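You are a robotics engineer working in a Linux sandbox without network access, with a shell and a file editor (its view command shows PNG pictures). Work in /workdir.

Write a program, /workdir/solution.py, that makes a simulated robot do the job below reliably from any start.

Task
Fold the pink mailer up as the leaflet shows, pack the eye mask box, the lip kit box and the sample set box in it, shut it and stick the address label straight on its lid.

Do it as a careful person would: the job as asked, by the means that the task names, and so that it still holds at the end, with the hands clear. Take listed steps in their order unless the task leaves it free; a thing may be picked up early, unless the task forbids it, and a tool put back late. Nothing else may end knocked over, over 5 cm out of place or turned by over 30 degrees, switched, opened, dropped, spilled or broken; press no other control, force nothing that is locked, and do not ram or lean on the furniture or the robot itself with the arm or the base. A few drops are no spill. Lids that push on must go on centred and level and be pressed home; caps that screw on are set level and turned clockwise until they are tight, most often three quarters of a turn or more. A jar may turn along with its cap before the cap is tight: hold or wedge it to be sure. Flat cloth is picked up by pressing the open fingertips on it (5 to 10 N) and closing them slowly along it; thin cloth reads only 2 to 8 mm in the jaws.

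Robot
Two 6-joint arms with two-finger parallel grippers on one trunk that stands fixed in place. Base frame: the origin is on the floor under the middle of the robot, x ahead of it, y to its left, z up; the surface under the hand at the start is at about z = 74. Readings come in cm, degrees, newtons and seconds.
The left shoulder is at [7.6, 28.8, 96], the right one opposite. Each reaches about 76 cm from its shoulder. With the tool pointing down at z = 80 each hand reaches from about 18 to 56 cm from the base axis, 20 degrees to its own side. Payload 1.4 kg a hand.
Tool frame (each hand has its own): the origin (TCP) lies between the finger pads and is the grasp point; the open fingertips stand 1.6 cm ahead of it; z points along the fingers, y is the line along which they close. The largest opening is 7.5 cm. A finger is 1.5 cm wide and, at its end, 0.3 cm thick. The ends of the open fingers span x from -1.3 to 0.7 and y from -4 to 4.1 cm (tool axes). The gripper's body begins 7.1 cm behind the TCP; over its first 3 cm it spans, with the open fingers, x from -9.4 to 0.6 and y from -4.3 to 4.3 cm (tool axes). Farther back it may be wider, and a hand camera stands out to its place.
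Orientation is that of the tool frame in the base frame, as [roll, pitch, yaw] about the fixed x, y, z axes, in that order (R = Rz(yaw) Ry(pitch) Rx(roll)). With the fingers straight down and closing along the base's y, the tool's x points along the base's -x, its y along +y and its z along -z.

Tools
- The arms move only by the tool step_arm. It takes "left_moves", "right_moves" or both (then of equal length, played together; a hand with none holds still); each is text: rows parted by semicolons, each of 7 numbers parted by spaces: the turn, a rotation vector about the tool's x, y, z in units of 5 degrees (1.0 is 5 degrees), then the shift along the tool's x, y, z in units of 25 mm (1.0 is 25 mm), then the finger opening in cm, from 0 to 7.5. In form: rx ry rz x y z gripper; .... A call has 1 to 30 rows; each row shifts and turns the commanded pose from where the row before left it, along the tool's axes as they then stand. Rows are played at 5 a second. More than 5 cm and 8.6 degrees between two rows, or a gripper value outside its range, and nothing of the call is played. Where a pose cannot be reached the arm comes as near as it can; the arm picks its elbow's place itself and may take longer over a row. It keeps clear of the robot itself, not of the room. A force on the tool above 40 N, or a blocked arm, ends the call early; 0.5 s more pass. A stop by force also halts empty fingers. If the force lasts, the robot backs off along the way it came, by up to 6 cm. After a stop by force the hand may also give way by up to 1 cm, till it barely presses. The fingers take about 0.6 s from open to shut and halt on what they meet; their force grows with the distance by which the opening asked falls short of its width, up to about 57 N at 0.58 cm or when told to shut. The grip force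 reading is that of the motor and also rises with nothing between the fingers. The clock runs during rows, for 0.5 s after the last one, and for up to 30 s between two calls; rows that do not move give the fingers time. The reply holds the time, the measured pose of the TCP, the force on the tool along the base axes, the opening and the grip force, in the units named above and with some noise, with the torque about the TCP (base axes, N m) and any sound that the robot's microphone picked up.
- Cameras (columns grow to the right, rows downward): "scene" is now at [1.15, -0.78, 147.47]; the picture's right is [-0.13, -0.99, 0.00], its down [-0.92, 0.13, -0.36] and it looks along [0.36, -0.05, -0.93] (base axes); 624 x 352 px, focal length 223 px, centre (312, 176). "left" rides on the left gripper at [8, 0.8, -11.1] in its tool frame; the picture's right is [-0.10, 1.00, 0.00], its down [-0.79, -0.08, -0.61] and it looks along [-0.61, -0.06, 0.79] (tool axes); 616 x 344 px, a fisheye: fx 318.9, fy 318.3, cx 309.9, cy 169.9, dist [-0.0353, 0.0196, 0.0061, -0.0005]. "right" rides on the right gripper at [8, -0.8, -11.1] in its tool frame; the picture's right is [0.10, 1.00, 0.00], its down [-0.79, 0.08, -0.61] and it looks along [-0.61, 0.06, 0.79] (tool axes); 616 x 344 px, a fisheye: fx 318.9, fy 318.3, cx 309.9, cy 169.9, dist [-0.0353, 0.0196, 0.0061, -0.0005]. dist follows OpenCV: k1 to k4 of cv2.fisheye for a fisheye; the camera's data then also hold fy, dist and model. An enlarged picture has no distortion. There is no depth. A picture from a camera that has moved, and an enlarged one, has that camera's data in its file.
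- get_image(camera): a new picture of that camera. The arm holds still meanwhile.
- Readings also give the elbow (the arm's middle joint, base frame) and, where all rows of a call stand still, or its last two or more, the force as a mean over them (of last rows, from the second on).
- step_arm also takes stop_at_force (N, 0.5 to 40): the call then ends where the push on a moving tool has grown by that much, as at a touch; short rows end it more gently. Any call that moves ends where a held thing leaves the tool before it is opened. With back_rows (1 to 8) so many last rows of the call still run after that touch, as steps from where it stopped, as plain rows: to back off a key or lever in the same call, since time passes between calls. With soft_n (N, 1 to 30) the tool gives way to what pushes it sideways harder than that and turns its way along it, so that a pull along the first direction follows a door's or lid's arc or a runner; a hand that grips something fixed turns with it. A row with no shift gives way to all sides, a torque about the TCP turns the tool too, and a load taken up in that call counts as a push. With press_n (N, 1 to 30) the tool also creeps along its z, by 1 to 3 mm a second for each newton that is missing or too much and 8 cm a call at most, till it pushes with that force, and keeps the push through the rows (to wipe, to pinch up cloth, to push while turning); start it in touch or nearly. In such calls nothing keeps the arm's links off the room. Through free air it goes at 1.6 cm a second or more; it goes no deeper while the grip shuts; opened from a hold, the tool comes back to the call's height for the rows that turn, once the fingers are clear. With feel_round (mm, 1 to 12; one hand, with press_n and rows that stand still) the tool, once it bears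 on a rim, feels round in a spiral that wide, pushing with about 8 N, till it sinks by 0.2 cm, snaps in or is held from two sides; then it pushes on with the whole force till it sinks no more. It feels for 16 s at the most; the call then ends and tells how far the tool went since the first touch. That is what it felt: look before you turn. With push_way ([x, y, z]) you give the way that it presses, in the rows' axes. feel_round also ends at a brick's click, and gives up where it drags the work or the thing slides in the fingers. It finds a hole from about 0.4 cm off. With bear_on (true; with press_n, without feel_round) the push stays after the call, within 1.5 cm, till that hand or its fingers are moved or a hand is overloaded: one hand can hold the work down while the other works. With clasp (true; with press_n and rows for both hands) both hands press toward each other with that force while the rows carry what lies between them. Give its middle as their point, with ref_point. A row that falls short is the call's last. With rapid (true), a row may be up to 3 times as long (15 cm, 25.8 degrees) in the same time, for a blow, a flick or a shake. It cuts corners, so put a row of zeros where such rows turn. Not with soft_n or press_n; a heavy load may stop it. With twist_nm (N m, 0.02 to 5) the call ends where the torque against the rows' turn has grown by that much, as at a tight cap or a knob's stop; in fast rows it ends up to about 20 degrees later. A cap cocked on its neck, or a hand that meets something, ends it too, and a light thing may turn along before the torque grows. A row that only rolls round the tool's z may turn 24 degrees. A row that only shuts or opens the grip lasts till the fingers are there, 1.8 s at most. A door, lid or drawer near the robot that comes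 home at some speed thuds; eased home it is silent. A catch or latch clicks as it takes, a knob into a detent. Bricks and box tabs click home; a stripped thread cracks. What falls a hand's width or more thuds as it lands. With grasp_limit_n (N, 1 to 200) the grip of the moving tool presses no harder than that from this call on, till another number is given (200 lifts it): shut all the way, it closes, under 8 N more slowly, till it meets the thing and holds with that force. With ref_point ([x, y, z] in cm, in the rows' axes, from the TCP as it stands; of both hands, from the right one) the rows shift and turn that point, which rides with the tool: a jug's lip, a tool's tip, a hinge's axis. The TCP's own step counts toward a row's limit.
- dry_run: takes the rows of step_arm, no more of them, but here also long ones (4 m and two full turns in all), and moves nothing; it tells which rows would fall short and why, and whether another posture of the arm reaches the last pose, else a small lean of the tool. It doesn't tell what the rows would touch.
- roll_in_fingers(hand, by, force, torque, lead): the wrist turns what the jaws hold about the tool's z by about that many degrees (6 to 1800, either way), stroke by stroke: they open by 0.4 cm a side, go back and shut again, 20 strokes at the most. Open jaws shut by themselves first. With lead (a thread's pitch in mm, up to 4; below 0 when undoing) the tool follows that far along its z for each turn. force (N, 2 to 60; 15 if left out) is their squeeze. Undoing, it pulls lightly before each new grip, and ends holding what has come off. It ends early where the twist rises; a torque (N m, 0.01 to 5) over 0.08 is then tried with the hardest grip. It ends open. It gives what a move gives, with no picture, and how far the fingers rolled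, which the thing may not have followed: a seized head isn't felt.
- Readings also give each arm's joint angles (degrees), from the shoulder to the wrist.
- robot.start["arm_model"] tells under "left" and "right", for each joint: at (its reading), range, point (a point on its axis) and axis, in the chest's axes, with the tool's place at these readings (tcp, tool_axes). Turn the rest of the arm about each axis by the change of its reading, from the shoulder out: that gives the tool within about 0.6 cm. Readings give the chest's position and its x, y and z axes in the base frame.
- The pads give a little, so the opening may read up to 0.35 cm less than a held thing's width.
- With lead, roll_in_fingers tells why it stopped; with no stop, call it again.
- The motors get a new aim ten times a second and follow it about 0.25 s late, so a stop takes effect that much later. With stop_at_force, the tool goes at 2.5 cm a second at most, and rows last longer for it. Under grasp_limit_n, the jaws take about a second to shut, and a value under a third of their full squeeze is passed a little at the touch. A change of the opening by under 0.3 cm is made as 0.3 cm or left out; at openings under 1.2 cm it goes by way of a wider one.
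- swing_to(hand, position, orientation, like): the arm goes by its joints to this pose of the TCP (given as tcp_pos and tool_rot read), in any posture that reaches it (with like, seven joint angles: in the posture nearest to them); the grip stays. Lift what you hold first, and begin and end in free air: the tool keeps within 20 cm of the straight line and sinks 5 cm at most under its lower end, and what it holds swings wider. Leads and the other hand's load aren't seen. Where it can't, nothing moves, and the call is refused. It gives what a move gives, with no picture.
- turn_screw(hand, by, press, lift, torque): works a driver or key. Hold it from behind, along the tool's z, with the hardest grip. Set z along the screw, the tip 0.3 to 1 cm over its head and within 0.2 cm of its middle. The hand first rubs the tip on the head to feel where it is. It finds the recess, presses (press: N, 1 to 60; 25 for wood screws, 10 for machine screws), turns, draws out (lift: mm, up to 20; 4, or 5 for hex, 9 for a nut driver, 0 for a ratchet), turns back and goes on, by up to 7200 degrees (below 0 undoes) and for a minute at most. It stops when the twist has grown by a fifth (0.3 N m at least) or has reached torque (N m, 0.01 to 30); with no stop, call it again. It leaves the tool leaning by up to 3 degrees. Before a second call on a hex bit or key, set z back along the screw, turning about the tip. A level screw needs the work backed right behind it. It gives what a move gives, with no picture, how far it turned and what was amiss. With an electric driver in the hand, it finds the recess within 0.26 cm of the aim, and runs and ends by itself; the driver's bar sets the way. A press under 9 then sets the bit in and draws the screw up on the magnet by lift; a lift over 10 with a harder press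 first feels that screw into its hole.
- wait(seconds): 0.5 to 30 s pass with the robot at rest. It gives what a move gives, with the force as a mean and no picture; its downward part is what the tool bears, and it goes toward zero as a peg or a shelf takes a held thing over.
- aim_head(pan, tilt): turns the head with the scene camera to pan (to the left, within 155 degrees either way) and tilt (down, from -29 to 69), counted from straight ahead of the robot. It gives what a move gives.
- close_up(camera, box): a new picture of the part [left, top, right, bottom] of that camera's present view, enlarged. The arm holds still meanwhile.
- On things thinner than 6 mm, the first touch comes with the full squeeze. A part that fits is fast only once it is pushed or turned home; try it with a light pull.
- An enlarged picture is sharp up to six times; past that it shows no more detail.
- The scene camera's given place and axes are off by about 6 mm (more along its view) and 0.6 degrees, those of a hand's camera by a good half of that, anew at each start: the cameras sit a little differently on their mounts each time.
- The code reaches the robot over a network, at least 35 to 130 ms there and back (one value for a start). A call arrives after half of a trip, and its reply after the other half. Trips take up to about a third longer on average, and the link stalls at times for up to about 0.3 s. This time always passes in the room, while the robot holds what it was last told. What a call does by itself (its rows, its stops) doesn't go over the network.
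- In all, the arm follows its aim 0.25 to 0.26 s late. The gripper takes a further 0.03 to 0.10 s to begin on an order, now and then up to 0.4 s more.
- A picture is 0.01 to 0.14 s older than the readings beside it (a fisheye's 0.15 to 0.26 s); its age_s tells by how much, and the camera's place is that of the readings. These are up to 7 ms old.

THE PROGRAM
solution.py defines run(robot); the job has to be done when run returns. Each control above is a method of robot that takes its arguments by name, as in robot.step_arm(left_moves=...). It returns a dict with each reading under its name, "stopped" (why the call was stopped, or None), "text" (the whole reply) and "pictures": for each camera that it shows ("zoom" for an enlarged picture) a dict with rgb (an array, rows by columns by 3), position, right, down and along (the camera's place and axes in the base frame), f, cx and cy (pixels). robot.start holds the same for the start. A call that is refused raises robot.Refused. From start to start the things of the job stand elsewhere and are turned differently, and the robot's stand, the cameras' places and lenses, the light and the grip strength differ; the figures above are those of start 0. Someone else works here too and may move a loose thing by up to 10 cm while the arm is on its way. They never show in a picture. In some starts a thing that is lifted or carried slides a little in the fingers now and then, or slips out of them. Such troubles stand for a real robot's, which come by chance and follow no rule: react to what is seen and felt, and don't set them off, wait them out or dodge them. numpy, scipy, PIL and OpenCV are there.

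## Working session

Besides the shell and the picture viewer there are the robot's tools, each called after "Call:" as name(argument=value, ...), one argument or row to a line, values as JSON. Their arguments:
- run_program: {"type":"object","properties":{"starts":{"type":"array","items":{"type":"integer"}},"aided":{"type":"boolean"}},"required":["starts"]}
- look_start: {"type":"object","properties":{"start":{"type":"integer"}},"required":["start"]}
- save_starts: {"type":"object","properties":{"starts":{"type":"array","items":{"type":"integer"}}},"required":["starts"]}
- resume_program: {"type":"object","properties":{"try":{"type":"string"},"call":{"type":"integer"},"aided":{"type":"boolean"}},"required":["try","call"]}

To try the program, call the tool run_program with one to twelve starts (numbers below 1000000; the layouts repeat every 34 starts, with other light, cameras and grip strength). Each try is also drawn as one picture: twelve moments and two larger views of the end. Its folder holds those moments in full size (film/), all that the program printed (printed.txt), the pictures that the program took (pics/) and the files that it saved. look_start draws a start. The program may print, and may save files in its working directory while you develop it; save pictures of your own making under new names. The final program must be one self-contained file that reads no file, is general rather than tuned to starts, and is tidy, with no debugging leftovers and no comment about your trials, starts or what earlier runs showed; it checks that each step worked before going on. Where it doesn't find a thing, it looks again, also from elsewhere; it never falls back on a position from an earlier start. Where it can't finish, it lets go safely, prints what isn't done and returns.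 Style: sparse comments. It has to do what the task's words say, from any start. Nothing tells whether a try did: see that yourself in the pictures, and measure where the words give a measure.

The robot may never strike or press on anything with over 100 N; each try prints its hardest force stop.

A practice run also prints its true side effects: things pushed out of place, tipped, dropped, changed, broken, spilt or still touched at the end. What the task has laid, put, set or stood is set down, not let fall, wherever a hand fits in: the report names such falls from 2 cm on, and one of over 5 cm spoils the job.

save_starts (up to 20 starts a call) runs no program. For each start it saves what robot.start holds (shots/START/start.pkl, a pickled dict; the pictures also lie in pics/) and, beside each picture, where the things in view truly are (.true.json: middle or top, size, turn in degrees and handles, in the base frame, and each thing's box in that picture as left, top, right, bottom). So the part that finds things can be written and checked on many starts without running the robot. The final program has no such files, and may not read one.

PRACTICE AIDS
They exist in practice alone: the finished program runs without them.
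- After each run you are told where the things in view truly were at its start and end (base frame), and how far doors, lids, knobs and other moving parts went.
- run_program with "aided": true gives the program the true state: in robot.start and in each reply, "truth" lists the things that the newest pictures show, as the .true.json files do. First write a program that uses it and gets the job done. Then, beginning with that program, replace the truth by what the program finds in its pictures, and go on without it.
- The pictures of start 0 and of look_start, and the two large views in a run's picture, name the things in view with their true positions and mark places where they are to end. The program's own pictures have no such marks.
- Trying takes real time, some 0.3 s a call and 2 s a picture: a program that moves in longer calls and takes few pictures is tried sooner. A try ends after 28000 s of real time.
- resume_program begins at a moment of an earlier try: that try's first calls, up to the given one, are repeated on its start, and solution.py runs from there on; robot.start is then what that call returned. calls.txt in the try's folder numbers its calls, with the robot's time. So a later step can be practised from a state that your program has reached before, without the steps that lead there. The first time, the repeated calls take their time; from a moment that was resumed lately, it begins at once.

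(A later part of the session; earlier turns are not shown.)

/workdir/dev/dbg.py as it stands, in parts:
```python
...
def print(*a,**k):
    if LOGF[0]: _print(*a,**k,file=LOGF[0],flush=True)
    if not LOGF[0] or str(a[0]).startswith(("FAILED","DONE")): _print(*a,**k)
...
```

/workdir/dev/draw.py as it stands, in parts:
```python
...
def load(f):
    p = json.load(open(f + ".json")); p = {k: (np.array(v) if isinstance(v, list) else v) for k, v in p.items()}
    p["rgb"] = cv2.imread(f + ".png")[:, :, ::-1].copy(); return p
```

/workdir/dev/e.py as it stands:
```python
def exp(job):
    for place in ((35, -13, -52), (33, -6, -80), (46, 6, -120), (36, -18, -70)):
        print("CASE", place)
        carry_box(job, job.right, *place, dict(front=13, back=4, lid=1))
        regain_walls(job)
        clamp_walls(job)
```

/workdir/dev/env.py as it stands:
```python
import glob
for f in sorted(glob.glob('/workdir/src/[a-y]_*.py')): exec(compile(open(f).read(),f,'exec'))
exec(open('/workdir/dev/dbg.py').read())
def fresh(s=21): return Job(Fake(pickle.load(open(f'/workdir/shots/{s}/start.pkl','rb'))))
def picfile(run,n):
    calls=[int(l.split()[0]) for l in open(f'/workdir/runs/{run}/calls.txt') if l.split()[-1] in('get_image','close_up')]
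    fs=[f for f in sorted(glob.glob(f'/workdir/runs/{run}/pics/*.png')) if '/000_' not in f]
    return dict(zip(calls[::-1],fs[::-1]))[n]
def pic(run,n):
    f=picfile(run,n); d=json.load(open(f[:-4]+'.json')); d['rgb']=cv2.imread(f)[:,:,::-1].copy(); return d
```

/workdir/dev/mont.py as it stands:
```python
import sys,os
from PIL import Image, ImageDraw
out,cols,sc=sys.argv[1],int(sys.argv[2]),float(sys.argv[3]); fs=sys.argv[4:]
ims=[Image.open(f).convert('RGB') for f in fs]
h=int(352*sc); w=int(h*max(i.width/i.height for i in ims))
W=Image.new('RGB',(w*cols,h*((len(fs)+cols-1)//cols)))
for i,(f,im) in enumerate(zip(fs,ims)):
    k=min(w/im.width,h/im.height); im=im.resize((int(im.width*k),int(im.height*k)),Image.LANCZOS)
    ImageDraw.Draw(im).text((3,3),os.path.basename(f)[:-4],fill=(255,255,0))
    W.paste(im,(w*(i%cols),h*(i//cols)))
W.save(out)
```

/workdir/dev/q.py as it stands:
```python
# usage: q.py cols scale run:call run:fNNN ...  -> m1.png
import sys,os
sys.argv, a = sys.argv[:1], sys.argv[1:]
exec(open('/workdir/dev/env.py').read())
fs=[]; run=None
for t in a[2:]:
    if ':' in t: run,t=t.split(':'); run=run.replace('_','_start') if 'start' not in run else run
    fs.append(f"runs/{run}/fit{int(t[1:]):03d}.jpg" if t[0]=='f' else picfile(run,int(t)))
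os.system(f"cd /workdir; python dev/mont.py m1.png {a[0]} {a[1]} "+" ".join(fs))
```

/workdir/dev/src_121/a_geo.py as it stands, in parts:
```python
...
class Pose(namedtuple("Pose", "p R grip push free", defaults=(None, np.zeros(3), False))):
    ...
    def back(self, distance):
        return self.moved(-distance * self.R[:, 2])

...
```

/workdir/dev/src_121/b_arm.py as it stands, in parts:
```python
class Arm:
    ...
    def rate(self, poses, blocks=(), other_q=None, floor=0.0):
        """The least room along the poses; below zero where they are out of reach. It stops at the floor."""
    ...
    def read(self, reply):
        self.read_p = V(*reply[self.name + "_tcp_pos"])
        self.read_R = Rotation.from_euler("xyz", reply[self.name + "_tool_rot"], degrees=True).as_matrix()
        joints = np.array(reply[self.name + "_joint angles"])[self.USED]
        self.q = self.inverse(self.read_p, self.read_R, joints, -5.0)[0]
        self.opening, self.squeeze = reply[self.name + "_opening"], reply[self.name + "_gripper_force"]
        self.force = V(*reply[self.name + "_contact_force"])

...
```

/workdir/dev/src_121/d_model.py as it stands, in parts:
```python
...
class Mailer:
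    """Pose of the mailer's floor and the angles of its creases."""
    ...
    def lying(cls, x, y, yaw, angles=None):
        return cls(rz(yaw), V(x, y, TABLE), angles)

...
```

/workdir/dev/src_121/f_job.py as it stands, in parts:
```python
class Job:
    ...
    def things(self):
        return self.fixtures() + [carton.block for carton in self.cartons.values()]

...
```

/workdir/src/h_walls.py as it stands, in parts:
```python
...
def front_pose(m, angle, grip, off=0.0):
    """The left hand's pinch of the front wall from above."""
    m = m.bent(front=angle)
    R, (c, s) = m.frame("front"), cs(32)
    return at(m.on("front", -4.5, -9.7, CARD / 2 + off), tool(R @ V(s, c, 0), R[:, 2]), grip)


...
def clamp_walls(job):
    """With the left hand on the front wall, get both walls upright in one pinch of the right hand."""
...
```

```bash
cd /workdir && cat src/b_arm.py src/a_geo.py
```

```text
class Arm:
    """Kinematics of one arm, with the errors between its readings and its true pose."""
    USED = [0, 1, 3, 4, 5, 6]
    # joint zeros, mount of the arm, mount of the camera (degrees, cm)
    SPREAD = V(1.2, 1.2, 1.2, 1.8, 1.3, 2.2, .3, .3, .3, .6, .6, .05, .3, .3, .3, .25, .25, .25)
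    SAG = V(0, 0.09, 0.15, 0.25, 0.45, 0)
    FRICTION = V(0.3, 0.7, 0.45, 0.45, 0.45, 0.35)
    STIFFNESS = V(1.4, 1.4, 1.4, 0.175, 0.175, 0.175)
    HAND = V(*[(x, y, -8.6, 1.5) for x in (-7.9, -4.4, -0.9) for y in (-3, 0, 3)], (-4.4, 0, -13, 3.3),
             (-4.4, 0, -17, 3.3), (-3, 0, -5, 2.5), (1.5, 0, -13.5, 1), (5, 0, -12.7, 1), (8.5, 0, -12, 1.9))
    FINGER = V((0, 0.2, 1.1, 0.5), (-0.7, 0.4, -0.8, 1.1), (-1.6, 0.6, -3, 1.7))
    # The spheres round the hand that the robot keeps off its own body, y in openings; the last one is the camera.
    GUARD = np.vstack([np.linspace(a, b, 6) for a, b in (
        ((-3.8, 0, -18.4, 4.3), (-6.7, 0, -8.6, 5.4)), ((-6.7, 0, -8.6, 5.4), (-2.3, 0, -8.2, 5.2)),
        ((-2, -0.5, -6, 4.2), (0, -0.5, 0.9, 1.5)), ((-2, 0.5, -6, 4.2), (0, 0.5, 0.9, 1.5)),
        ((0, 0, -14, 2.5), (8.6, 0, -12.5, 2.5)))])

    def __init__(self, name, start):
        model, chest = start["arm_model"][name], V(*start["chest position"])
        self.name = name
        self.side = 1 if name == "left" else -1
        self.zero = np.array(model["at"])[self.USED]
        self.limits = np.array(model["range"])[self.USED]
        self.points = np.array(model["point"])[self.USED] + chest
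        self.axes = np.array([unit(model["axis"][i]) for i in self.USED])
        self.tcp = model["tcp"] + chest
        u, _, vt = np.linalg.svd(np.array(model["tool_axes"]).T)
        self.tool = u @ vt
        self.error = np.zeros(len(self.SPREAD))
        self.q = self.zero.copy()
        self.read(start)
        self.sync(self.read_p, self.read_R)
        self.grip = float(np.clip(self.opening, 0, 7.5))
        self.adrift = False
        self.other = None
        self.rest = at(V(24, 42 * self.side, 100), ori(20 * self.side), 7.5).freely()

    def forward(self, q):
        R, t, points, axes = np.eye(3), np.zeros(3), [], []
        for axis, point, angle in zip(self.axes, self.points, q - self.zero):
            points.append(R @ point + t)
            axes.append(R @ axis)
            Q = turn(axis * angle)
            t = t + R @ (point - Q @ point)
            R = R @ Q
        return R @ self.tcp + t, R @ self.tool, np.array(points), np.array(axes)

    def inverse(self, p, R, q=None, margin=0.0):
        """Joint angles for a pose and how far they miss it."""
        if q is None:
            heading = self.axes[0, 2] * bearing(p - 24 * R[:, 2] - self.points[0])
            q = V(heading, 35, 110, 20, 90, 0)
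        for _ in range(40):
            p1, R1, points, axes = self.forward(q)
            miss = np.r_[p - p1, 20 * cv2.Rodrigues(R @ R1.T)[0].ravel()]
            if np.linalg.norm(miss) < 0.005:
                break
            J = np.r_[np.cross(axes, p1 - points).T, 20 * axes.T]
            step = np.degrees(np.linalg.solve(J.T @ J + 0.3 * np.eye(6), J.T @ miss))
            step *= min(1, 20 / np.abs(step).max())
            q = np.clip(q + step, self.limits[:, 0] + margin, self.limits[:, 1] - margin)
            q[2] = max(q[2], 22)
        return q, float(np.linalg.norm(miss))

    def sag(self, q):
        p, R, points, axes = self.forward(q)
        masses = ((points[1:3].mean(0), 2, 0.9), (points[2:4].mean(0), 3, 1.2),
                  (points[4], 4, 0.4), (p - 11 * R[:, 2], 6, 0.9))
        torque = np.zeros(6)
        for centre, joints, kg in masses:
            torque[:joints] -= 0.098 * kg * np.cross(axes, centre - points)[:joints, 2]
        return self.SAG * (torque - V(0, 7, 0, 0, 0, 0))

    def true_pose(self, q, error=None):
        e = self.error if error is None else error
        p, R = self.forward(q + e[:6] + self.sag(q))[:2]
        Q = turn(e[9:12])
        return self.points[0] + e[6:9] + Q @ (p - self.points[0]), Q @ R

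    def joints_for(self, pose, near=None):
        """Joint readings at which the hand truly has this pose, and by how much it falls short."""
        e, Q = self.error, turn(self.error[9:12])
        p = self.points[0] + Q.T @ (pose.p - self.points[0] - e[6:9])
        q, miss = self.inverse(p, Q.T @ pose.R, None if near is None else near + e[:6], -5.0)
        q = q - e[:6] - self.sag(q)
        return q, miss + np.maximum(0, np.maximum(self.limits[:, 0] + 1.5 - q, q - self.limits[:, 1] + 1.5)).sum()

    def links(self, q):
        """Spheres (centres, radii) along the forearm, the wrist, the hand, its fingers and its camera."""
        p, R, points, _ = self.forward(q)
        hand = p + V((-3.8, 0, -18.4), (-4.4, 0, -9), (-3, 0, -5), TIP, (0, 0, -14), (8.5, 0, -12)) @ R.T
        ends = ((points[2], 6.0, points[3], 6.0), (points[3], 4.7, points[4], 4.7), (hand[0], 4.3, hand[1], 5.3),
                (hand[2], 3.0, hand[3], 0.0), (hand[4], 1.5, hand[5], 1.5))
        spheres = np.vstack([np.linspace(np.r_[a, r], np.r_[b, s], 7) for a, r, b, s in ends])
        return spheres[:, :3], spheres[:, 3]

    def hull(self, q, grip=None):
        """Spheres (centres, radii) that fill the arm from its elbow on; with the fingers if their opening is given."""
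        p, R = self.true_pose(q)
        points, hand = self.forward(q)[2], self.HAND
        if grip is not None:
            hand = np.vstack([hand, *[(self.FINGER + (0, grip / 2, 0, 0)) * (1, k, 1, 1) for k in (-1, 1)]])
        arm = np.vstack([np.linspace(points[2], points[3], 6), np.linspace(points[3], points[4], 3)])
        return np.vstack([arm, p + hand[:, :3] @ R.T]), np.r_[np.full(len(arm), 4.0), hand[:, 3]]

    def outline(self):
        """Spheres (centre, radius) that cover the whole arm as it stands."""
        points = self.forward(self.q)[2]
        upper = np.linspace(np.r_[points[1], 5.5], np.r_[points[2], 7.5], 7)
        return np.vstack([upper, np.c_[self.links(self.q)]])

    def clearance(self, q, blocks, grip=None):
        centres, radii = self.hull(q, grip)
        return (distance(blocks, centres) - radii).min() if blocks else np.inf

    def gap(self, q, other_q):
        (a, r), (b, s) = self.links(q), self.other.links(other_q)
        return (np.linalg.norm(a[:, None] - b, axis=2) - r[:, None] - s).min()

    def room(self, q, grip):
        """How far the arm stays from the trunk, its own upper arm, the table and the ends of its joints' ranges."""
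        p, R, points, _ = self.forward(q)
        centres, radii = self.links(q)
        guard = p + (self.GUARD[:, :3] * (1, grip, 1)) @ R.T
        trunk = distance([TRUNK], np.vstack([centres[:14], guard])) - np.r_[radii[:14] + 1, self.GUARD[:, 3]]
        upper = np.linalg.norm(np.linspace(points[1], points[2], 12) - guard[-1], axis=1) - 7.5
        table = (centres[:, 2] - radii - TABLE)[np.r_[0:21, 28:35]]
        # The force reading runs wild where the elbow is all but shut.
        joints = min(*(q - self.limits[:, 0]), *(self.limits[:, 1] - q), self.limits[2, 1] - 9 - q[2])
        return min(trunk.min(), upper.min(), table.min(), joints / 3)

    def rate(self, poses, blocks=(), other_q=None, floor=0.0):
        """The least room along the poses; below zero where they are out of reach. It stops at the floor."""
        q, worst = None, np.inf
        for pose in poses:
            q, miss = self.joints_for(pose, q)
            worst = min(worst, self.room(q, pose.grip or 0), self.clearance(q, blocks)) if miss < 0.1 else -miss
            if other_q is not None:
                worst = min(worst, self.gap(q, other_q))
            if worst < floor:
                break
        return worst

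    def read(self, reply):
        self.read_p = V(*reply[self.name + "_tcp_pos"])
        self.read_R = Rotation.from_euler("xyz", reply[self.name + "_tool_rot"], degrees=True).as_matrix()
        joints = np.array(reply[self.name + "_joint angles"])[self.USED]
        self.q = self.inverse(self.read_p, self.read_R, joints, -5.0)[0]
        self.opening, self.squeeze = reply[self.name + "_opening"], reply[self.name + "_gripper_force"]
        self.force = V(*reply[self.name + "_contact_force"])

    def sync(self, p, R):
        self.sent = (p, R)
        self.aim = self.inverse(p, R, self.q, -5.0)[0]
        self.lead, self.push = np.zeros(6), np.zeros(3)

    @property
    def pose(self):
        return Pose(*self.true_pose(self.q), self.opening)

    @property
    def goal(self):
        return Pose(*self.true_pose(self.aim), self.grip, self.push)

    def tip(self, finger=0):
        p, R, opening = self.pose[:3]
        return p + R @ (TIP + finger * opening / 2 * Y)

    def counts(self, way, speed, spin):
        """How many steps each leg of the way takes."""
        legs = zip([self.goal, *way], way)
        return [int(np.ceil(max(np.linalg.norm(b.p - a.p) / speed, np.linalg.norm(rotvec(a.R.T @ b.R)) / spin,
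                                np.linalg.norm(b.push - a.push) / 3.5, 0.5) - 0.02)) for a, b in legs]

    def plan(self, way, counts, blocks):
        """Evenly spaced steps along the way: joint readings, opening and push."""
        last, q, out = self.goal, self.aim, []
        for pose, count in zip(way, counts):
            pose = pose._replace(grip=last.grip) if pose.grip is None else pose
            if pose.free:
                out += self.travel(q, last.grip, pose, blocks)
                last, q = pose, out[-1][0]
                continue
            swing = rotvec(last.R.T @ pose.R)
            for k in np.arange(1, count + 1) / count:
                q, miss = self.joints_for(Pose(last.p + k * (pose.p - last.p), last.R @ turn(k * swing)), q)
                if miss > 3.0:
                    raise Failed(f"the {self.name} hand cannot reach {np.round(pose.p)}")
                out.append((np.clip(q, self.limits[:, 0] + 1.5, self.limits[:, 1] - 1.5),
                            last.grip + k * (pose.grip - last.grip), last.push + k * (pose.push - last.push)))
            last = pose
        return out

    def sweep(self, stops):
        """Joint angles, a row apart, straight from stop to stop."""
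        out = []
        for q, end in zip(stops, stops[1:]):
            hands = [self.forward(q + k * (end - q))[:2] for k in np.linspace(0, 1, 9)]
            fastest = max(max(np.linalg.norm(b[0] - a[0]) / 3.6, np.linalg.norm(rotvec(a[1].T @ b[1])) / 6.5)
                          for a, b in zip(hands, hands[1:]))
            out += list(np.linspace(q, end, int(8 * fastest) + 2)[1:])
        return out

    def travel(self, q, grip, pose, blocks):
        """Steps that take the joints from q to the pose, higher up where something is in the way."""
        low, high = self.limits[:, 0] + 1.5, self.limits[:, 1] - 1.5
        end, miss = self.joints_for(pose)
        if miss > 3.0:
            raise Failed(f"the {self.name} hand cannot reach {np.round(pose.p)}")
        end, wide = np.clip(end, low, high), max(grip, pose.grip)

        def spare(joints):
            return min(self.clearance(joints, blocks, wide), self.gap(joints, self.other.aim),
                       self.room(joints, wide) + 1.5)

        def raised(joints, height, back):
            p, R = self.forward(joints)[:2]
            return self.inverse(p + height * Z - back * R[:, 2], R, joints, 4.0)[0]

        def routes():
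            yield []
            for height, back in ((6, 0), (3, 6), (13, 0), (12, 8), (22, 0)):
                up, down = raised(q, height, back), raised(end, height, back)
                yield from ([down], [up], [up, down], [up, self.joints_for(self.rest)[0], down])

        enough, best = min(2.5, spare(q) - 0.2, spare(end) - 0.2), (-np.inf, None)
        for vias in routes():
            path = self.sweep([q, *vias, end])
            best = max(best, (min(map(spare, path)), path), key=lambda option: option[0])
            if best[0] >= enough:
                break
        grips = np.linspace(grip, pose.grip, len(best[1]) + 1)[1:]
        return [(joints, opening, np.zeros(3)) for joints, opening in zip(best[1], grips)]

    def rows(self, steps):
        """Rows for step_arm; each joint is led by its friction and by the push that it has to give."""
        out = []
        for q, grip, push in steps:
            p, R, points, axes = self.forward(q)
            torque = np.cross(axes, p + R @ TIP - points) / 100 @ np.c_[push, self.push]
            give, before = (torque / self.STIFFNESS[:, None]).T
            self.lead = np.clip(self.lead + 4 * (q - self.aim) + give - before, -self.FRICTION, self.FRICTION)
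            p, R = self.forward(np.clip(q + self.lead + give, self.limits[:, 0] + 0.5, self.limits[:, 1] - 0.5))[:2]
            p0, R0 = self.sent
            swing, shift = rotvec(R0.T @ R), R0.T @ (p - p0)
            part = 1 / max(1, np.linalg.norm(swing) / 8.5, np.linalg.norm(shift) / 4.9)
            p, R = p0 + part * R0 @ shift, R0 @ turn(part * swing)
            row = np.r_[part * swing / 5, part * shift / 2.5, np.clip(grip, 0, 7.5)]
            out.append(" ".join(f"{x:.4f}" for x in row))
            self.sent, self.aim, self.grip, self.push = (p, R), q, grip, push
        return "; ".join(out)


class Rig:
    """The robot, moved and read in true coordinates."""
    HEAD_SPREAD = V(.45, .45, .7, .45, .45, .45)

    def __init__(self, robot):
        self.robot = robot
        self.left, self.right = (Arm(name, robot.start) for name in HANDS)
        self.arms = {"left": self.left, "right": self.right}
        self.left.other, self.right.other = self.right, self.left
        self.obstacles = list
        self.head_error = np.zeros(6)
        self.scene = robot.start["pictures"]["scene"]
        self.reply = robot.start
        self.clicks = 0

    def call(self, name, **args):
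        self.reply = getattr(self.robot, name)(**args)
        for arm in self.arms.values():
            if arm.name + "_tcp_pos" in self.reply:
                arm.read(self.reply)
        return self.reply

    def move(self, ways, speed=3.0, spin=6.5, together=False, **options):
        """Play the ways {arm: [poses]}; speed in cm and spin in degrees a row. together: pose for pose in step."""
        for arm, way in ways.items():
            if arm.adrift and way[0].free:
                self.resync(arm)
        counts = {arm: arm.counts(way, speed, spin) for arm, way in ways.items()}
        if together:
            counts = dict.fromkeys(ways, np.max(list(counts.values()), 0))
        plans = {arm: arm.plan(way, counts[arm], self.obstacles()) for arm, way in ways.items()}
        count, done = max(map(len, plans.values())), 0
        plans = {arm: steps + steps[-1:] * (count - len(steps)) for arm, steps in plans.items()}
        while done < count:
            idle = {arm: [(arm.aim, arm.grip, arm.push)] * 2 for arm in self.arms.values() if arm not in plans}
            reply = self.play({arm: steps[done:done + 30] for arm, steps in plans.items()}, **options)
            short = re.search(r"out of reach[^:]*: row (\d+)", reply["text"])
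            if not reply["stopped"]:
                for arm in plans if short else ():
                    self.resync(arm)
                if max(map(float, re.findall(r"short by ([\d.]+) cm", reply["text"])), default=0) > 2.5:
                    return False
                done += int(short[1]) if short else 30
                continue
            if idle:
                self.play(idle)
            slip = re.search(r"row (\d+)[^:]*: the held thing left", reply["text"])
            if not slip:
                return False
            done += max(int(slip[1]) - 1, 1)
        return True

    def play(self, plans, **options):
        moves = {arm.name + "_moves": arm.rows(steps) for arm, steps in plans.items()}
        reply = self.call("step_arm", **moves, **options)
        self.clicks += reply["text"].count("click")
        # A stop sets the commands of both hands to their readings.
        for arm in self.arms.values() if reply["stopped"] else ():
            arm.sync(arm.read_p, arm.read_R)
            arm.adrift = True
        return reply

    def go(self, arm, *way, **options):
        return self.move({arm: way}, **options)

    def grip(self, arm, opening, limit=200):
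        """Work the fingers alone and wait for them."""
        self.play({arm: [(arm.aim, opening, arm.push)] * 2}, grasp_limit_n=limit)
        return arm.opening

    def settle(self, arm, pose):
        """Go to a pose in free air and take out what the joints' friction leaves of the way."""
        self.go(arm, pose)
        for _ in range(2):
            miss = pose.p + pose.R @ TIP - arm.tip()
            if np.linalg.norm(miss) > 0.15:
                self.go(arm, arm.goal.moved(0.6 * miss))

    def resync(self, arm):
        """Command the present pose outright, since rows only add to a command that is no longer known exactly."""
        p, R = arm.forward(arm.q)[:2]
        arm.sync(p, R)
        try:
            self.call("swing_to", hand=arm.name, position=p.tolist(), like=np.insert(arm.q, 2, 0).tolist(),
                      orientation=Rotation.from_matrix(R).as_euler("xyz", degrees=True).tolist())
            arm.adrift = False
        except self.robot.Refused:
            arm.adrift = True

    def hand_view(self, arm):
        return View(self.call("get_image", camera=arm.name)["pictures"][arm.name], self, arm)

    def scene_view(self, centre=None, half=None):
        """The whole scene, or an enlargement that spans half (cm) to each side of the centre."""
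        if centre is None:
            self.scene = self.call("get_image", camera="scene")["pictures"]["scene"]
            return View(self.scene, self)
        whole = View(self.scene, self)
        reach = self.scene["f"] * half / ((centre - whole.eye) @ whole.axes[2]) * whole.size / whole.size[0]
        middle = np.clip(whole.px(centre), reach, whole.size - reach)
        box = np.r_[middle - reach, middle + reach].astype(int).tolist()
        return View(self.call("close_up", camera="scene", box=box)["pictures"]["zoom"], self)


"""Fold the pink mailer, pack the three boxes, shut it and stick on the label."""
import re
from collections import namedtuple
from contextlib import suppress
from itertools import product

import cv2
import numpy as np
from scipy.optimize import minimize
from scipy.spatial.transform import Rotation

TABLE = 74.0
HANDS = ("left", "right")
X, Y, Z = np.eye(3)
TIP = 1.6 * Z
PINCHED, DOUBLE = 0.1, 0.42
STIFF_ELBOW = 154
DOWN = np.diag([-1.0, 1.0, -1.0])


class Failed(Exception):
    """A step of the job could not be done."""


def V(*a):
    return np.array(a, float)


def unit(v):
    return np.asarray(v, float) / np.linalg.norm(v)


def cs(a):
    return np.cos(np.radians(a)), np.sin(np.radians(a))


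def wrap(a, period=360.0):
    return (a + period / 2) % period - period / 2


def turn(v):
    return cv2.Rodrigues(np.radians(np.asarray(v, float)))[0]


def rotvec(R):
    return np.degrees(Rotation.from_matrix(R).as_rotvec())


def rx(a):
    return turn(a * X)


def ry(a):
    return turn(a * Y)


def rz(a):
    return turn(a * Z)


def ori(heading, tilt=0.0, roll=0.0):
    """Fingers tilted from straight down towards the heading, then rolled."""
    return rz(heading) @ ry(-tilt) @ DOWN @ rz(roll)


def bearing(v):
    return float(np.degrees(np.arctan2(v[1], v[0])))


def square_outline(count):
    """Rows of a point and its outward normal, that many on each side of the square from -1 to 1."""
    sides = V(*[(t, k, 0, k) for k in (-1, 1) for t in np.linspace(-0.9, 0.9, count)])
    return np.vstack([sides, sides[:, [1, 0, 3, 2]]])


class Pose(namedtuple("Pose", "p R grip push free", defaults=(None, np.zeros(3), False))):
    """A pose of a hand. push: the force (N) of the fingertips; free: reached by the joints, not in a line."""

    def moved(self, shift):
        return self._replace(p=self.p + shift, push=np.zeros(3))

    def back(self, distance):
        return self.moved(-distance * self.R[:, 2])

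    def opened(self, grip):
        return self._replace(grip=grip)

    def pushing(self, push):
        return self._replace(push=push)

    def freely(self):
        return self._replace(free=True)

    def carried(self, before, after):
        """The pose that rides along with a thing (anything with an R and a centre) from one place to the next."""
        Q = after.R @ before.R.T
        return self._replace(p=after.centre + Q @ (self.p - before.centre), R=Q @ self.R)


Block = namedtuple("Block", "centre R half")


def distance(blocks, points):
    """How far each point lies outside the nearest of the blocks."""
    centres, Rs, halves = (np.array(part) for part in zip(*blocks))
    beyond = np.abs((points - centres[:, None]) @ Rs) - halves[:, None]
    return (np.linalg.norm(np.maximum(beyond, 0), axis=-1) + np.minimum(beyond.max(-1), 0)).min(0)


TRUNK = Block(np.zeros(3), np.eye(3), V(15.5, 42.5, 85.3))


def at(point, R, grip=None, finger=0, push=np.zeros(3)):
    """Pose with a fingertip (finger = +-1) or the middle of both tips at the point."""
    offset = TIP + (finger * grip / 2 * Y if finger else 0)
    return Pose(np.asarray(point, float) - R @ offset, R, grip, push)


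def looking_at(point, R, reach):
    """Pose in which a hand's camera shows the point from that far, above the open fingers."""
    return Pose(point - R @ (V(8, 0, -11.1) + reach * unit(V(-0.42, 0, 0.9))), R, 7.5)


def tool(along, closing):
    """Orientation with the fingers pointing along one direction and the tool's y nearest to the other."""
    z = unit(along)
    x = unit(np.cross(closing, z))
    return np.c_[x, np.cross(z, x), z]
```

```bash
cd /workdir && grep -n "clamped\|dragged\|both ears\|STEP\|NOTE" runs/124_start510004/log.txt | cut -c1-150; sed -n 118,132p runs/123_start510004/calls.txt | cut -c1-260; echo; for d in runs/1[01][0-9]_* runs/12[0-1]_*; do [ -f $d/log.txt ] && awk -v d=$d '/^STEP/{s=$2} s=="left_side" && /held thing left/{print d, $0}' $d/log.txt; done | cut -c1-140 | tail -20; ls runs/1[01][0-9]_*/log.txt runs/12[0-1]_*/log.txt 2>/dev/null | wc -l
```

```text
1:STEP survey
11:STEP choose_places
14:STEP clear_cartons
28:STEP fetch_blank
35:STEP crease_back_wall
39:STEP raise_front_wall
46:STEP clamp_walls
53:   both ears 0.3 5.1
58:   dragged 0.3 3.6 102.63760375695728
59:   clamped 0.24 [8.54 0.34 1.11]
118 278.3 s step_arm
119 280.2 s step_arm
120 280.3 s close_up
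121 282.3 s step_arm
122 283.5 s step_arm
123 284.4 s step_arm
124 285.2 s step_arm
125 286.5 s step_arm
126 289.1 s step_arm
127 291.1 s step_arm
128 291.2 s close_up
129 292.6 s step_arm
130 292.8 s close_up
131 294.2 s step_arm
132 294.3 s close_up

runs/105_start22    NOTE 154 stopped in row 2 (left hand): the held thing left the tool; the commanded pose is now the measured one
runs/105_start27    NOTE 140 stopped in row 1 (left hand): the held thing left the tool; the commanded pose is now the measured one
runs/117_start131    NOTE 150 stopped in row 5 (left hand): the held thing left the tool; the commanded pose is now the measured one
runs/117_start131    NOTE 155 stopped in row 1 (left hand): the held thing left the tool; the commanded pose is now the measured one
runs/117_start134    NOTE 162 stopped in row 2 (left hand): the held thing left the tool; the commanded pose is now the measured one
runs/117_start559    NOTE 148 stopped in row 1 (left hand): the held thing left the tool; the commanded pose is now the measured one
runs/117_start586    NOTE 155 stopped in row 1 (left hand): the held thing left the tool; the commanded pose is now the measured one
runs/117_start597    NOTE 142 stopped in row 1 (left hand): the held thing left the tool; the commanded pose is now the measured one
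runs/120_start137    NOTE 141 stopped in row 1 (left hand): the held thing left the tool; the commanded pose is now the measured one
runs/120_start140    NOTE 157 stopped in row 2 (left hand): the held thing left the tool; the commanded pose is now the measured one
runs/120_start146    NOTE 170 stopped in row 3 (left hand): the held thing left the tool; the commanded pose is now the measured one
runs/121_start157    NOTE 149 stopped in row 1 (left hand): the held thing left the tool; the commanded pose is now the measured one
82
```

```bash
cd /workdir && for d in runs/11[0-9]_* runs/12[0-7]_*; do [ -f $d/log.txt ] && awk -v d=${d#runs/} '/dragged/{w=$4} /clamped/{printf "%s wall=%.0f %s\n", d, w, $0}' $d/log.txt; done | cut -c1-100; grep -h "places" runs/124_start510004/log.txt; sed -n 1,30p runs/123_start510004/printed.txt
```

```text
117_start130 wall=108    clamped 0.21 [8.65 0.47 0.64]
117_start130 wall=99    clamped 0.23 [8.48 0.59 1.5 ]
117_start131 wall=94    clamped 0.22 [8.66 0.15 1.81]
117_start134 wall=101    clamped 0.24 [8.5  0.41 1.42]
117_start510 wall=94    clamped 0.2 [9.07 0.06 1.3 ]
117_start516 wall=94    clamped 0.22 [8.6  0.33 1.9 ]
117_start523 wall=106    clamped 0.22 [8.49 0.61 1.06]
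117_start523 wall=114    clamped 0.11 [8.69 1.39 0.82]
117_start523 wall=92    clamped 0.22 [9.32 0.03 1.35]
117_start525 wall=110    clamped 0.2 [8.21 1.16 0.87]
117_start525 wall=96    clamped 0.22 [8.7  0.48 1.87]
117_start559 wall=91    clamped 0.22 [8.88 0.22 1.77]
117_start578 wall=102    clamped 0.24 [8.37 0.46 1.28]
117_start580 wall=98    clamped 0.22 [8.57 0.46 1.63]
117_start586 wall=96    clamped 0.24 [8.46 0.35 1.92]
117_start597 wall=100    clamped 0.21 [8.55 0.26 1.55]
120_start136 wall=99    clamped 0.22 [8.63 0.39 1.45]
120_start137 wall=98    clamped 0.22 [8.42 0.41 1.81]
120_start138 wall=101    clamped 0.23 [8.42 0.53 1.35]
120_start139 wall=97    clamped 0.23 [8.25 0.26 1.56]
120_start140 wall=100    clamped 0.23 [8.65 0.34 1.27]
120_start141 wall=88    clamped 0.22 [ 9.25 -0.01  1.65]
120_start143 wall=101    clamped 0.23 [8.54 0.47 1.34]
120_start144 wall=98    clamped 0.22 [8.52 0.23 1.61]
120_start145 wall=107    clamped 0.21 [8.79 0.37 0.79]
120_start145 wall=95    clamped 0.22 [9.1  0.52 1.42]
120_start146 wall=108    clamped 0.19 [8.63 0.31 0.82]
120_start146 wall=92    clamped 0.22 [8.6  0.52 2.16]
120_start147 wall=94    clamped 0.22 [8.74 0.28 1.71]
120_start148 wall=96    clamped 0.23 [8.57 0.18 1.69]
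121_start149 wall=103    clamped 0.22 [8.61 0.5  1.19]
121_start150 wall=96    clamped 0.22 [8.71 0.19 1.8 ]
121_start151 wall=97    clamped 0.21 [8.67 0.32 1.7 ]
121_start152 wall=95    clamped 0.23 [8.59 0.18 1.64]
121_start153 wall=96    clamped 0.25 [8.79 0.34 1.8 ]
121_start154 wall=94    clamped 0.22 [8.93 0.32 1.42]
121_start155 wall=93    clamped 0.21 [8.62 0.31 2.  ]
121_start156 wall=91    clamped 0.23 [8.8  0.22 2.03]
121_start157 wall=96    clamped 0.25 [8.22 0.41 1.92]
121_start158 wall=111    clamped 0.22 [8.69 0.35 0.64]
121_start158 wall=92    clamped 0.22 [8.87 0.45 1.81]
121_start159 wall=104    clamped 0.23 [8.57 0.68 1.  ]
121_start160 wall=92    clamped 0.22 [9.3  0.05 1.53]
124_start13610 wall=111    clamped 0.22 [8.35 0.47 0.82]
124_start13610 wall=92    clamped 0.22 [8.53 0.55 1.93]
124_start510004 wall=103    clamped 0.24 [8.54 0.34 1.11]
127_start510004 wall=96    clamped 0.21 [8.81 0.45 1.6 ]
STEP choose_places
   places [ 0. -3.] -16
SAVED choose_places call 28 t None
Stopped: the left hand cannot reach [60. 49. 84.]. Not done: fold the mailer, pack the boxes, shut the lid, stick on the label.
```

```bash
cd /workdir && sed -n 100,150p runs/123_start510004/calls.txt | cut -c1-200 | tr '\n' ';'; ls runs/123_start510004/pics | tr '\n' ' '
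```

```text
100 230.8 s step_arm;101 231.9 s step_arm;102 233.7 s step_arm;103 233.8 s close_up;104 236.0 s step_arm;105 239.5 s step_arm;106 242.6 s step_arm;107 253.2 s wait;108 256.1 s step_arm;109 258.3 s step_arm;110 261.8 s step_arm;111 263.4 s wait;112 266.7 s step_arm;113 269.2 s step_arm;114 269.3 s close_up;115 273.6 s step_arm;116 275.4 s step_arm;117 277.3 s step_arm;118 278.3 s step_arm;119 280.2 s step_arm;120 280.3 s close_up;121 282.3 s step_arm;122 283.5 s step_arm;123 284.4 s step_arm;124 285.2 s step_arm;125 286.5 s step_arm;126 289.1 s step_arm;127 291.1 s step_arm;128 291.2 s close_up;129 292.6 s step_arm;130 292.8 s close_up;131 294.2 s step_arm;132 294.3 s close_up;133 296.1 s step_arm;134 296.2 s close_up;135 297.5 s step_arm;136 297.6 s close_up;137 299.4 s step_arm;138 301.3 s step_arm;139 302.1 s swing_to;140 306.6 s step_arm;141 306.8 s close_up;142 310.5 s step_arm;143 310.7 s close_up;144 310.9 s close_up;145 311.4 s close_up;146 313.9 s step_arm;147 316.6 s step_arm;148 316.7 s close_up;149 317.0 s close_up;150 323.1 s step_arm;000_left.json 000_left.png 000_right.json 000_right.png 000_scene.json 000_scene.png 004_scene.json 004_scene.png 005_zoom.json 005_zoom.png 006_zoom.json 006_zoom.png 007_zoom.json 007_zoom.png 008_zoom.json 008_zoom.png 009_zoom.json 009_zoom.png 010_zoom.json 010_zoom.png 011_zoom.json 011_zoom.png 012_scene.json 012_scene.png 013_zoom.json 013_zoom.png 016_right.json 016_right.png 018_right.json 018_right.png 021_right.json 021_right.png 025_left.json 025_left.png 027_left.json 027_left.png 030_left.json 030_left.png 032_zoom.json 032_zoom.png 033_zoom.json 033_zoom.png 036_right.json 036_right.png 047_zoom.json 047_zoom.png 050_right.json 050_right.png 052_zoom.json 052_zoom.png 055_right.json 055_right.png 065_right.json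 065_right.png 076_right.json 076_right.png 087_zoom.json 087_zoom.png 091_zoom.json 091_zoom.png 092_right.json 092_right.png 106_zoom.json 106_zoom.png 115_zoom.json 115_zoom.png 128_zoom.json 128_zoom.png 142_zoom.json 142_zoom.png 148_zoom.json 148_zoom.png 157_zoom.json 157_zoom.png 159_zoom.json 159_zoom.png 161_zoom.json 161_zoom.png 163_zoom.json 163_zoom.png 166_zoom.json 166_zoom.png 171_zoom.json 171_zoom.png 173_zoom.json 173_zoom.png 174_zoom.json 174_zoom.png 175_zoom.json 175_zoom.png 179_zoom.json 179_zoom.png 180_zoom.json 180_zoom.png 196_zoom.json 196_zoom.png 197_zoom.json 197_zoom.png 198_zoom.json 198_zoom.png 199_zoom.json 199_zoom.png 209_zoom.json 209_zoom.png 210_zoom.json 210_zoom.png 211_zoom.json 211_zoom.png 212_zoom.json 212_zoom.png 
```

```bash
cd /workdir && python dev/q.py 3 0.9 123_510004:128 132 136 141 143 148 && sed -n 150,175p runs/123_start510004/calls.txt | cut -c1-200 | tr '\n' ';'
```

```text
150 323.1 s step_arm;151 323.9 s swing_to;152 324.8 s step_arm;153 325.6 s swing_to;154 326.5 s step_arm;155 327.4 s swing_to;156 328.3 s step_arm;157 329.1 s swing_to;158 330.0 s step_arm;159 330.9 s swing_to;160 331.7 s step_arm;161 332.6 s swing_to;162 334.4 s step_arm;163 340.2 s step_arm;164 340.3 s close_up;165 340.6 s close_up;166 341.1 s close_up;167 341.5 s close_up;168 346.6 s step_arm;169 347.7 s step_arm;170 349.2 s step_arm;171 350.3 s step_arm;172 352.1 s step_arm;173 353.0 s swing_to;174 353.9 s swing_to;175 357.3 s step_arm;
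```

View /workdir/m1.png

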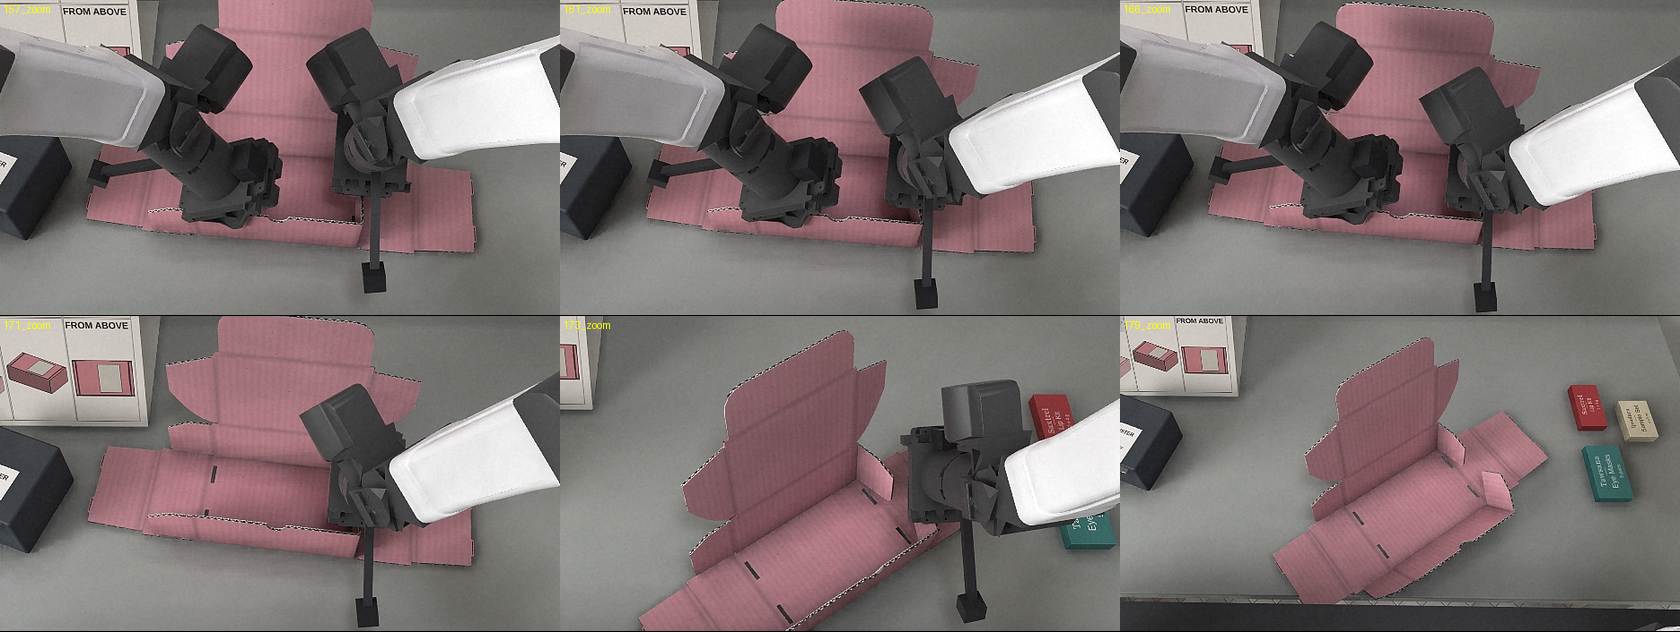

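```bash
cd /workdir && cat dev/env.py | head -40; ls runs/124_start510004/*.pkl; cat dev/ex.sh
```

```text
import glob
for f in sorted(glob.glob('/workdir/src/[a-y]_*.py')): exec(compile(open(f).read(),f,'exec'))
exec(open('/workdir/dev/dbg.py').read())
def fresh(s=21): return Job(Fake(pickle.load(open(f'/workdir/shots/{s}/start.pkl','rb'))))
def picfile(run,n):
    calls=[int(l.split()[0]) for l in open(f'/workdir/runs/{run}/calls.txt') if l.split()[-1] in('get_image','close_up')]
    fs=[f for f in sorted(glob.glob(f'/workdir/runs/{run}/pics/*.png')) if '/000_' not in f]
    return dict(zip(calls[::-1],fs[::-1]))[n]
def pic(run,n):
    f=picfile(run,n); d=json.load(open(f[:-4]+'.json')); d['rgb']=cv2.imread(f)[:,:,::-1].copy(); return d
runs/124_start510004/choose_places.pkl
runs/124_start510004/clamp_walls.pkl
runs/124_start510004/clear_cartons.pkl
runs/124_start510004/crease_back_wall.pkl
runs/124_start510004/fetch_blank.pkl
runs/124_start510004/raise_front_wall.pkl
runs/124_start510004/survey.pkl
#!/bin/bash
# usage: ex.sh RUNDIR checkpoint  (body of experiment in dev/e.py: def exp(job))
cd /workdir; cat src/[a-y]_*.py dev/dbg.py dev/e.py > solution.py
cat >> solution.py <<P

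def run(robot):
    LOGF[0]=open("log.txt","w"); job=restore(robot,"/workdir/runs/$1/$2.pkl")
    try: exp(job)
    except Exception: print("FAILED",traceback.format_exc()[-600:])
    save(job,"end")
P
python -c "
exec(open('dev/env.py').read()); print('resume $1 call',load('runs/$1/$2.pkl',None)[1])"
```

```bash
cd /workdir && cat > /tmp/t.py <<'E'
exec(open('dev/env.py').read())
job=load('runs/124_start510004/clamp_walls.pkl',None)[0]
print(job.m.t, job.m.yaw, job.shift)
ang=dict(job.m.angles, front=54, back=75)
for yaw in (-120,-100,-85,-75,-65,-55):
    print('yaw',yaw)
    for x in (46,43,40,37,34):
        row=[]
        for y in (8,4,0,-4,-8,-12,-16,-20):
            m=Mailer.lying(x,y,yaw,ang); p=front_pose(m,68,5.5,-1.2)
            row.append(job.left.rate([p.back(7),p],job.things()))
        print(x,' '.join(f'{r:5.1f}' for r in row))
E
python /tmp/t.py
```

```text
[42.14 -3.2  74.04] -97.66805965251562 [ 0. -3.]
yaw -120
46  -2.4   0.3   0.4   3.3   7.0   8.0   8.0   8.1
43  -2.3   0.3   0.9   4.0   7.4   7.9   8.0   8.1
40  -2.2   0.3   1.6   5.0   7.9   7.9   8.0   8.1
37  -2.1   0.3   2.5   5.9   7.8   7.9   8.0   8.0
34  -1.9   0.7   3.4   5.2   5.3   5.4   5.5   5.6
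yaw -100
46   0.2   0.5   3.1   6.7   7.9   7.9   8.0   8.1
43   0.3   1.0   4.1   7.7   7.9   7.9   8.0   8.1
40   0.8   2.1   5.0   7.3   7.4   7.5   7.5   7.6
37   2.0   2.9   4.0   4.5   4.5   4.6   4.7   4.8
34  -0.1   1.2   1.8   1.8   1.9   2.0   2.1   2.2
yaw -85
46   1.0   3.6   7.1   7.8   7.9   7.9   8.0   8.1
43   3.3   5.0   6.7   7.5   7.6   7.6   7.7   7.8
40   2.0   3.4   4.6   4.6   4.7   4.8   4.9   5.0
37   0.5   1.9   1.9   2.0   2.1   2.1   2.2   2.3
34  -0.7  -0.3  -0.3  -0.2  -0.2  -0.1   0.0   0.1
yaw -75
46   4.1   6.9   7.8   7.8   7.9   8.0   8.1   8.2
43   3.6   5.4   6.2   6.3   6.4   6.5   6.6   6.7
40   2.1   3.4   3.4   3.5   3.6   3.7   3.8   3.9
37   0.9   0.9   0.9   1.0   1.1   1.2   1.3   1.4
34  -1.1  -1.1  -1.1  -1.0  -0.9  -0.8  -0.7  -0.6
yaw -65
46   6.2   6.5   6.6   6.6   6.7   6.8   6.9   7.0
43   3.9   3.9   4.0   4.0   4.1   4.2   4.3   4.4
40   1.9   1.9   1.9   2.0   2.1   2.2   2.3   2.4
37   0.0   0.1   0.2   0.3   0.3   0.4   0.5   0.6
34  -1.6  -1.6  -1.5  -1.4  -1.3  -1.2  -1.1  -1.0
yaw -55
46   4.6   4.6   4.7   4.8   4.9   5.0   5.1   5.2
43   2.3   2.4   2.4   2.5   2.6   2.7   2.8   2.9
40   1.3   1.4   1.4   1.5   1.5   1.6   1.7   1.8
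37  -1.7  -1.7  -1.6  -1.5  -1.4  -1.3  -1.3  -1.2
34  -1.7  -1.6  -1.6  -1.5  -1.4  -1.2  -1.1  -1.0
```

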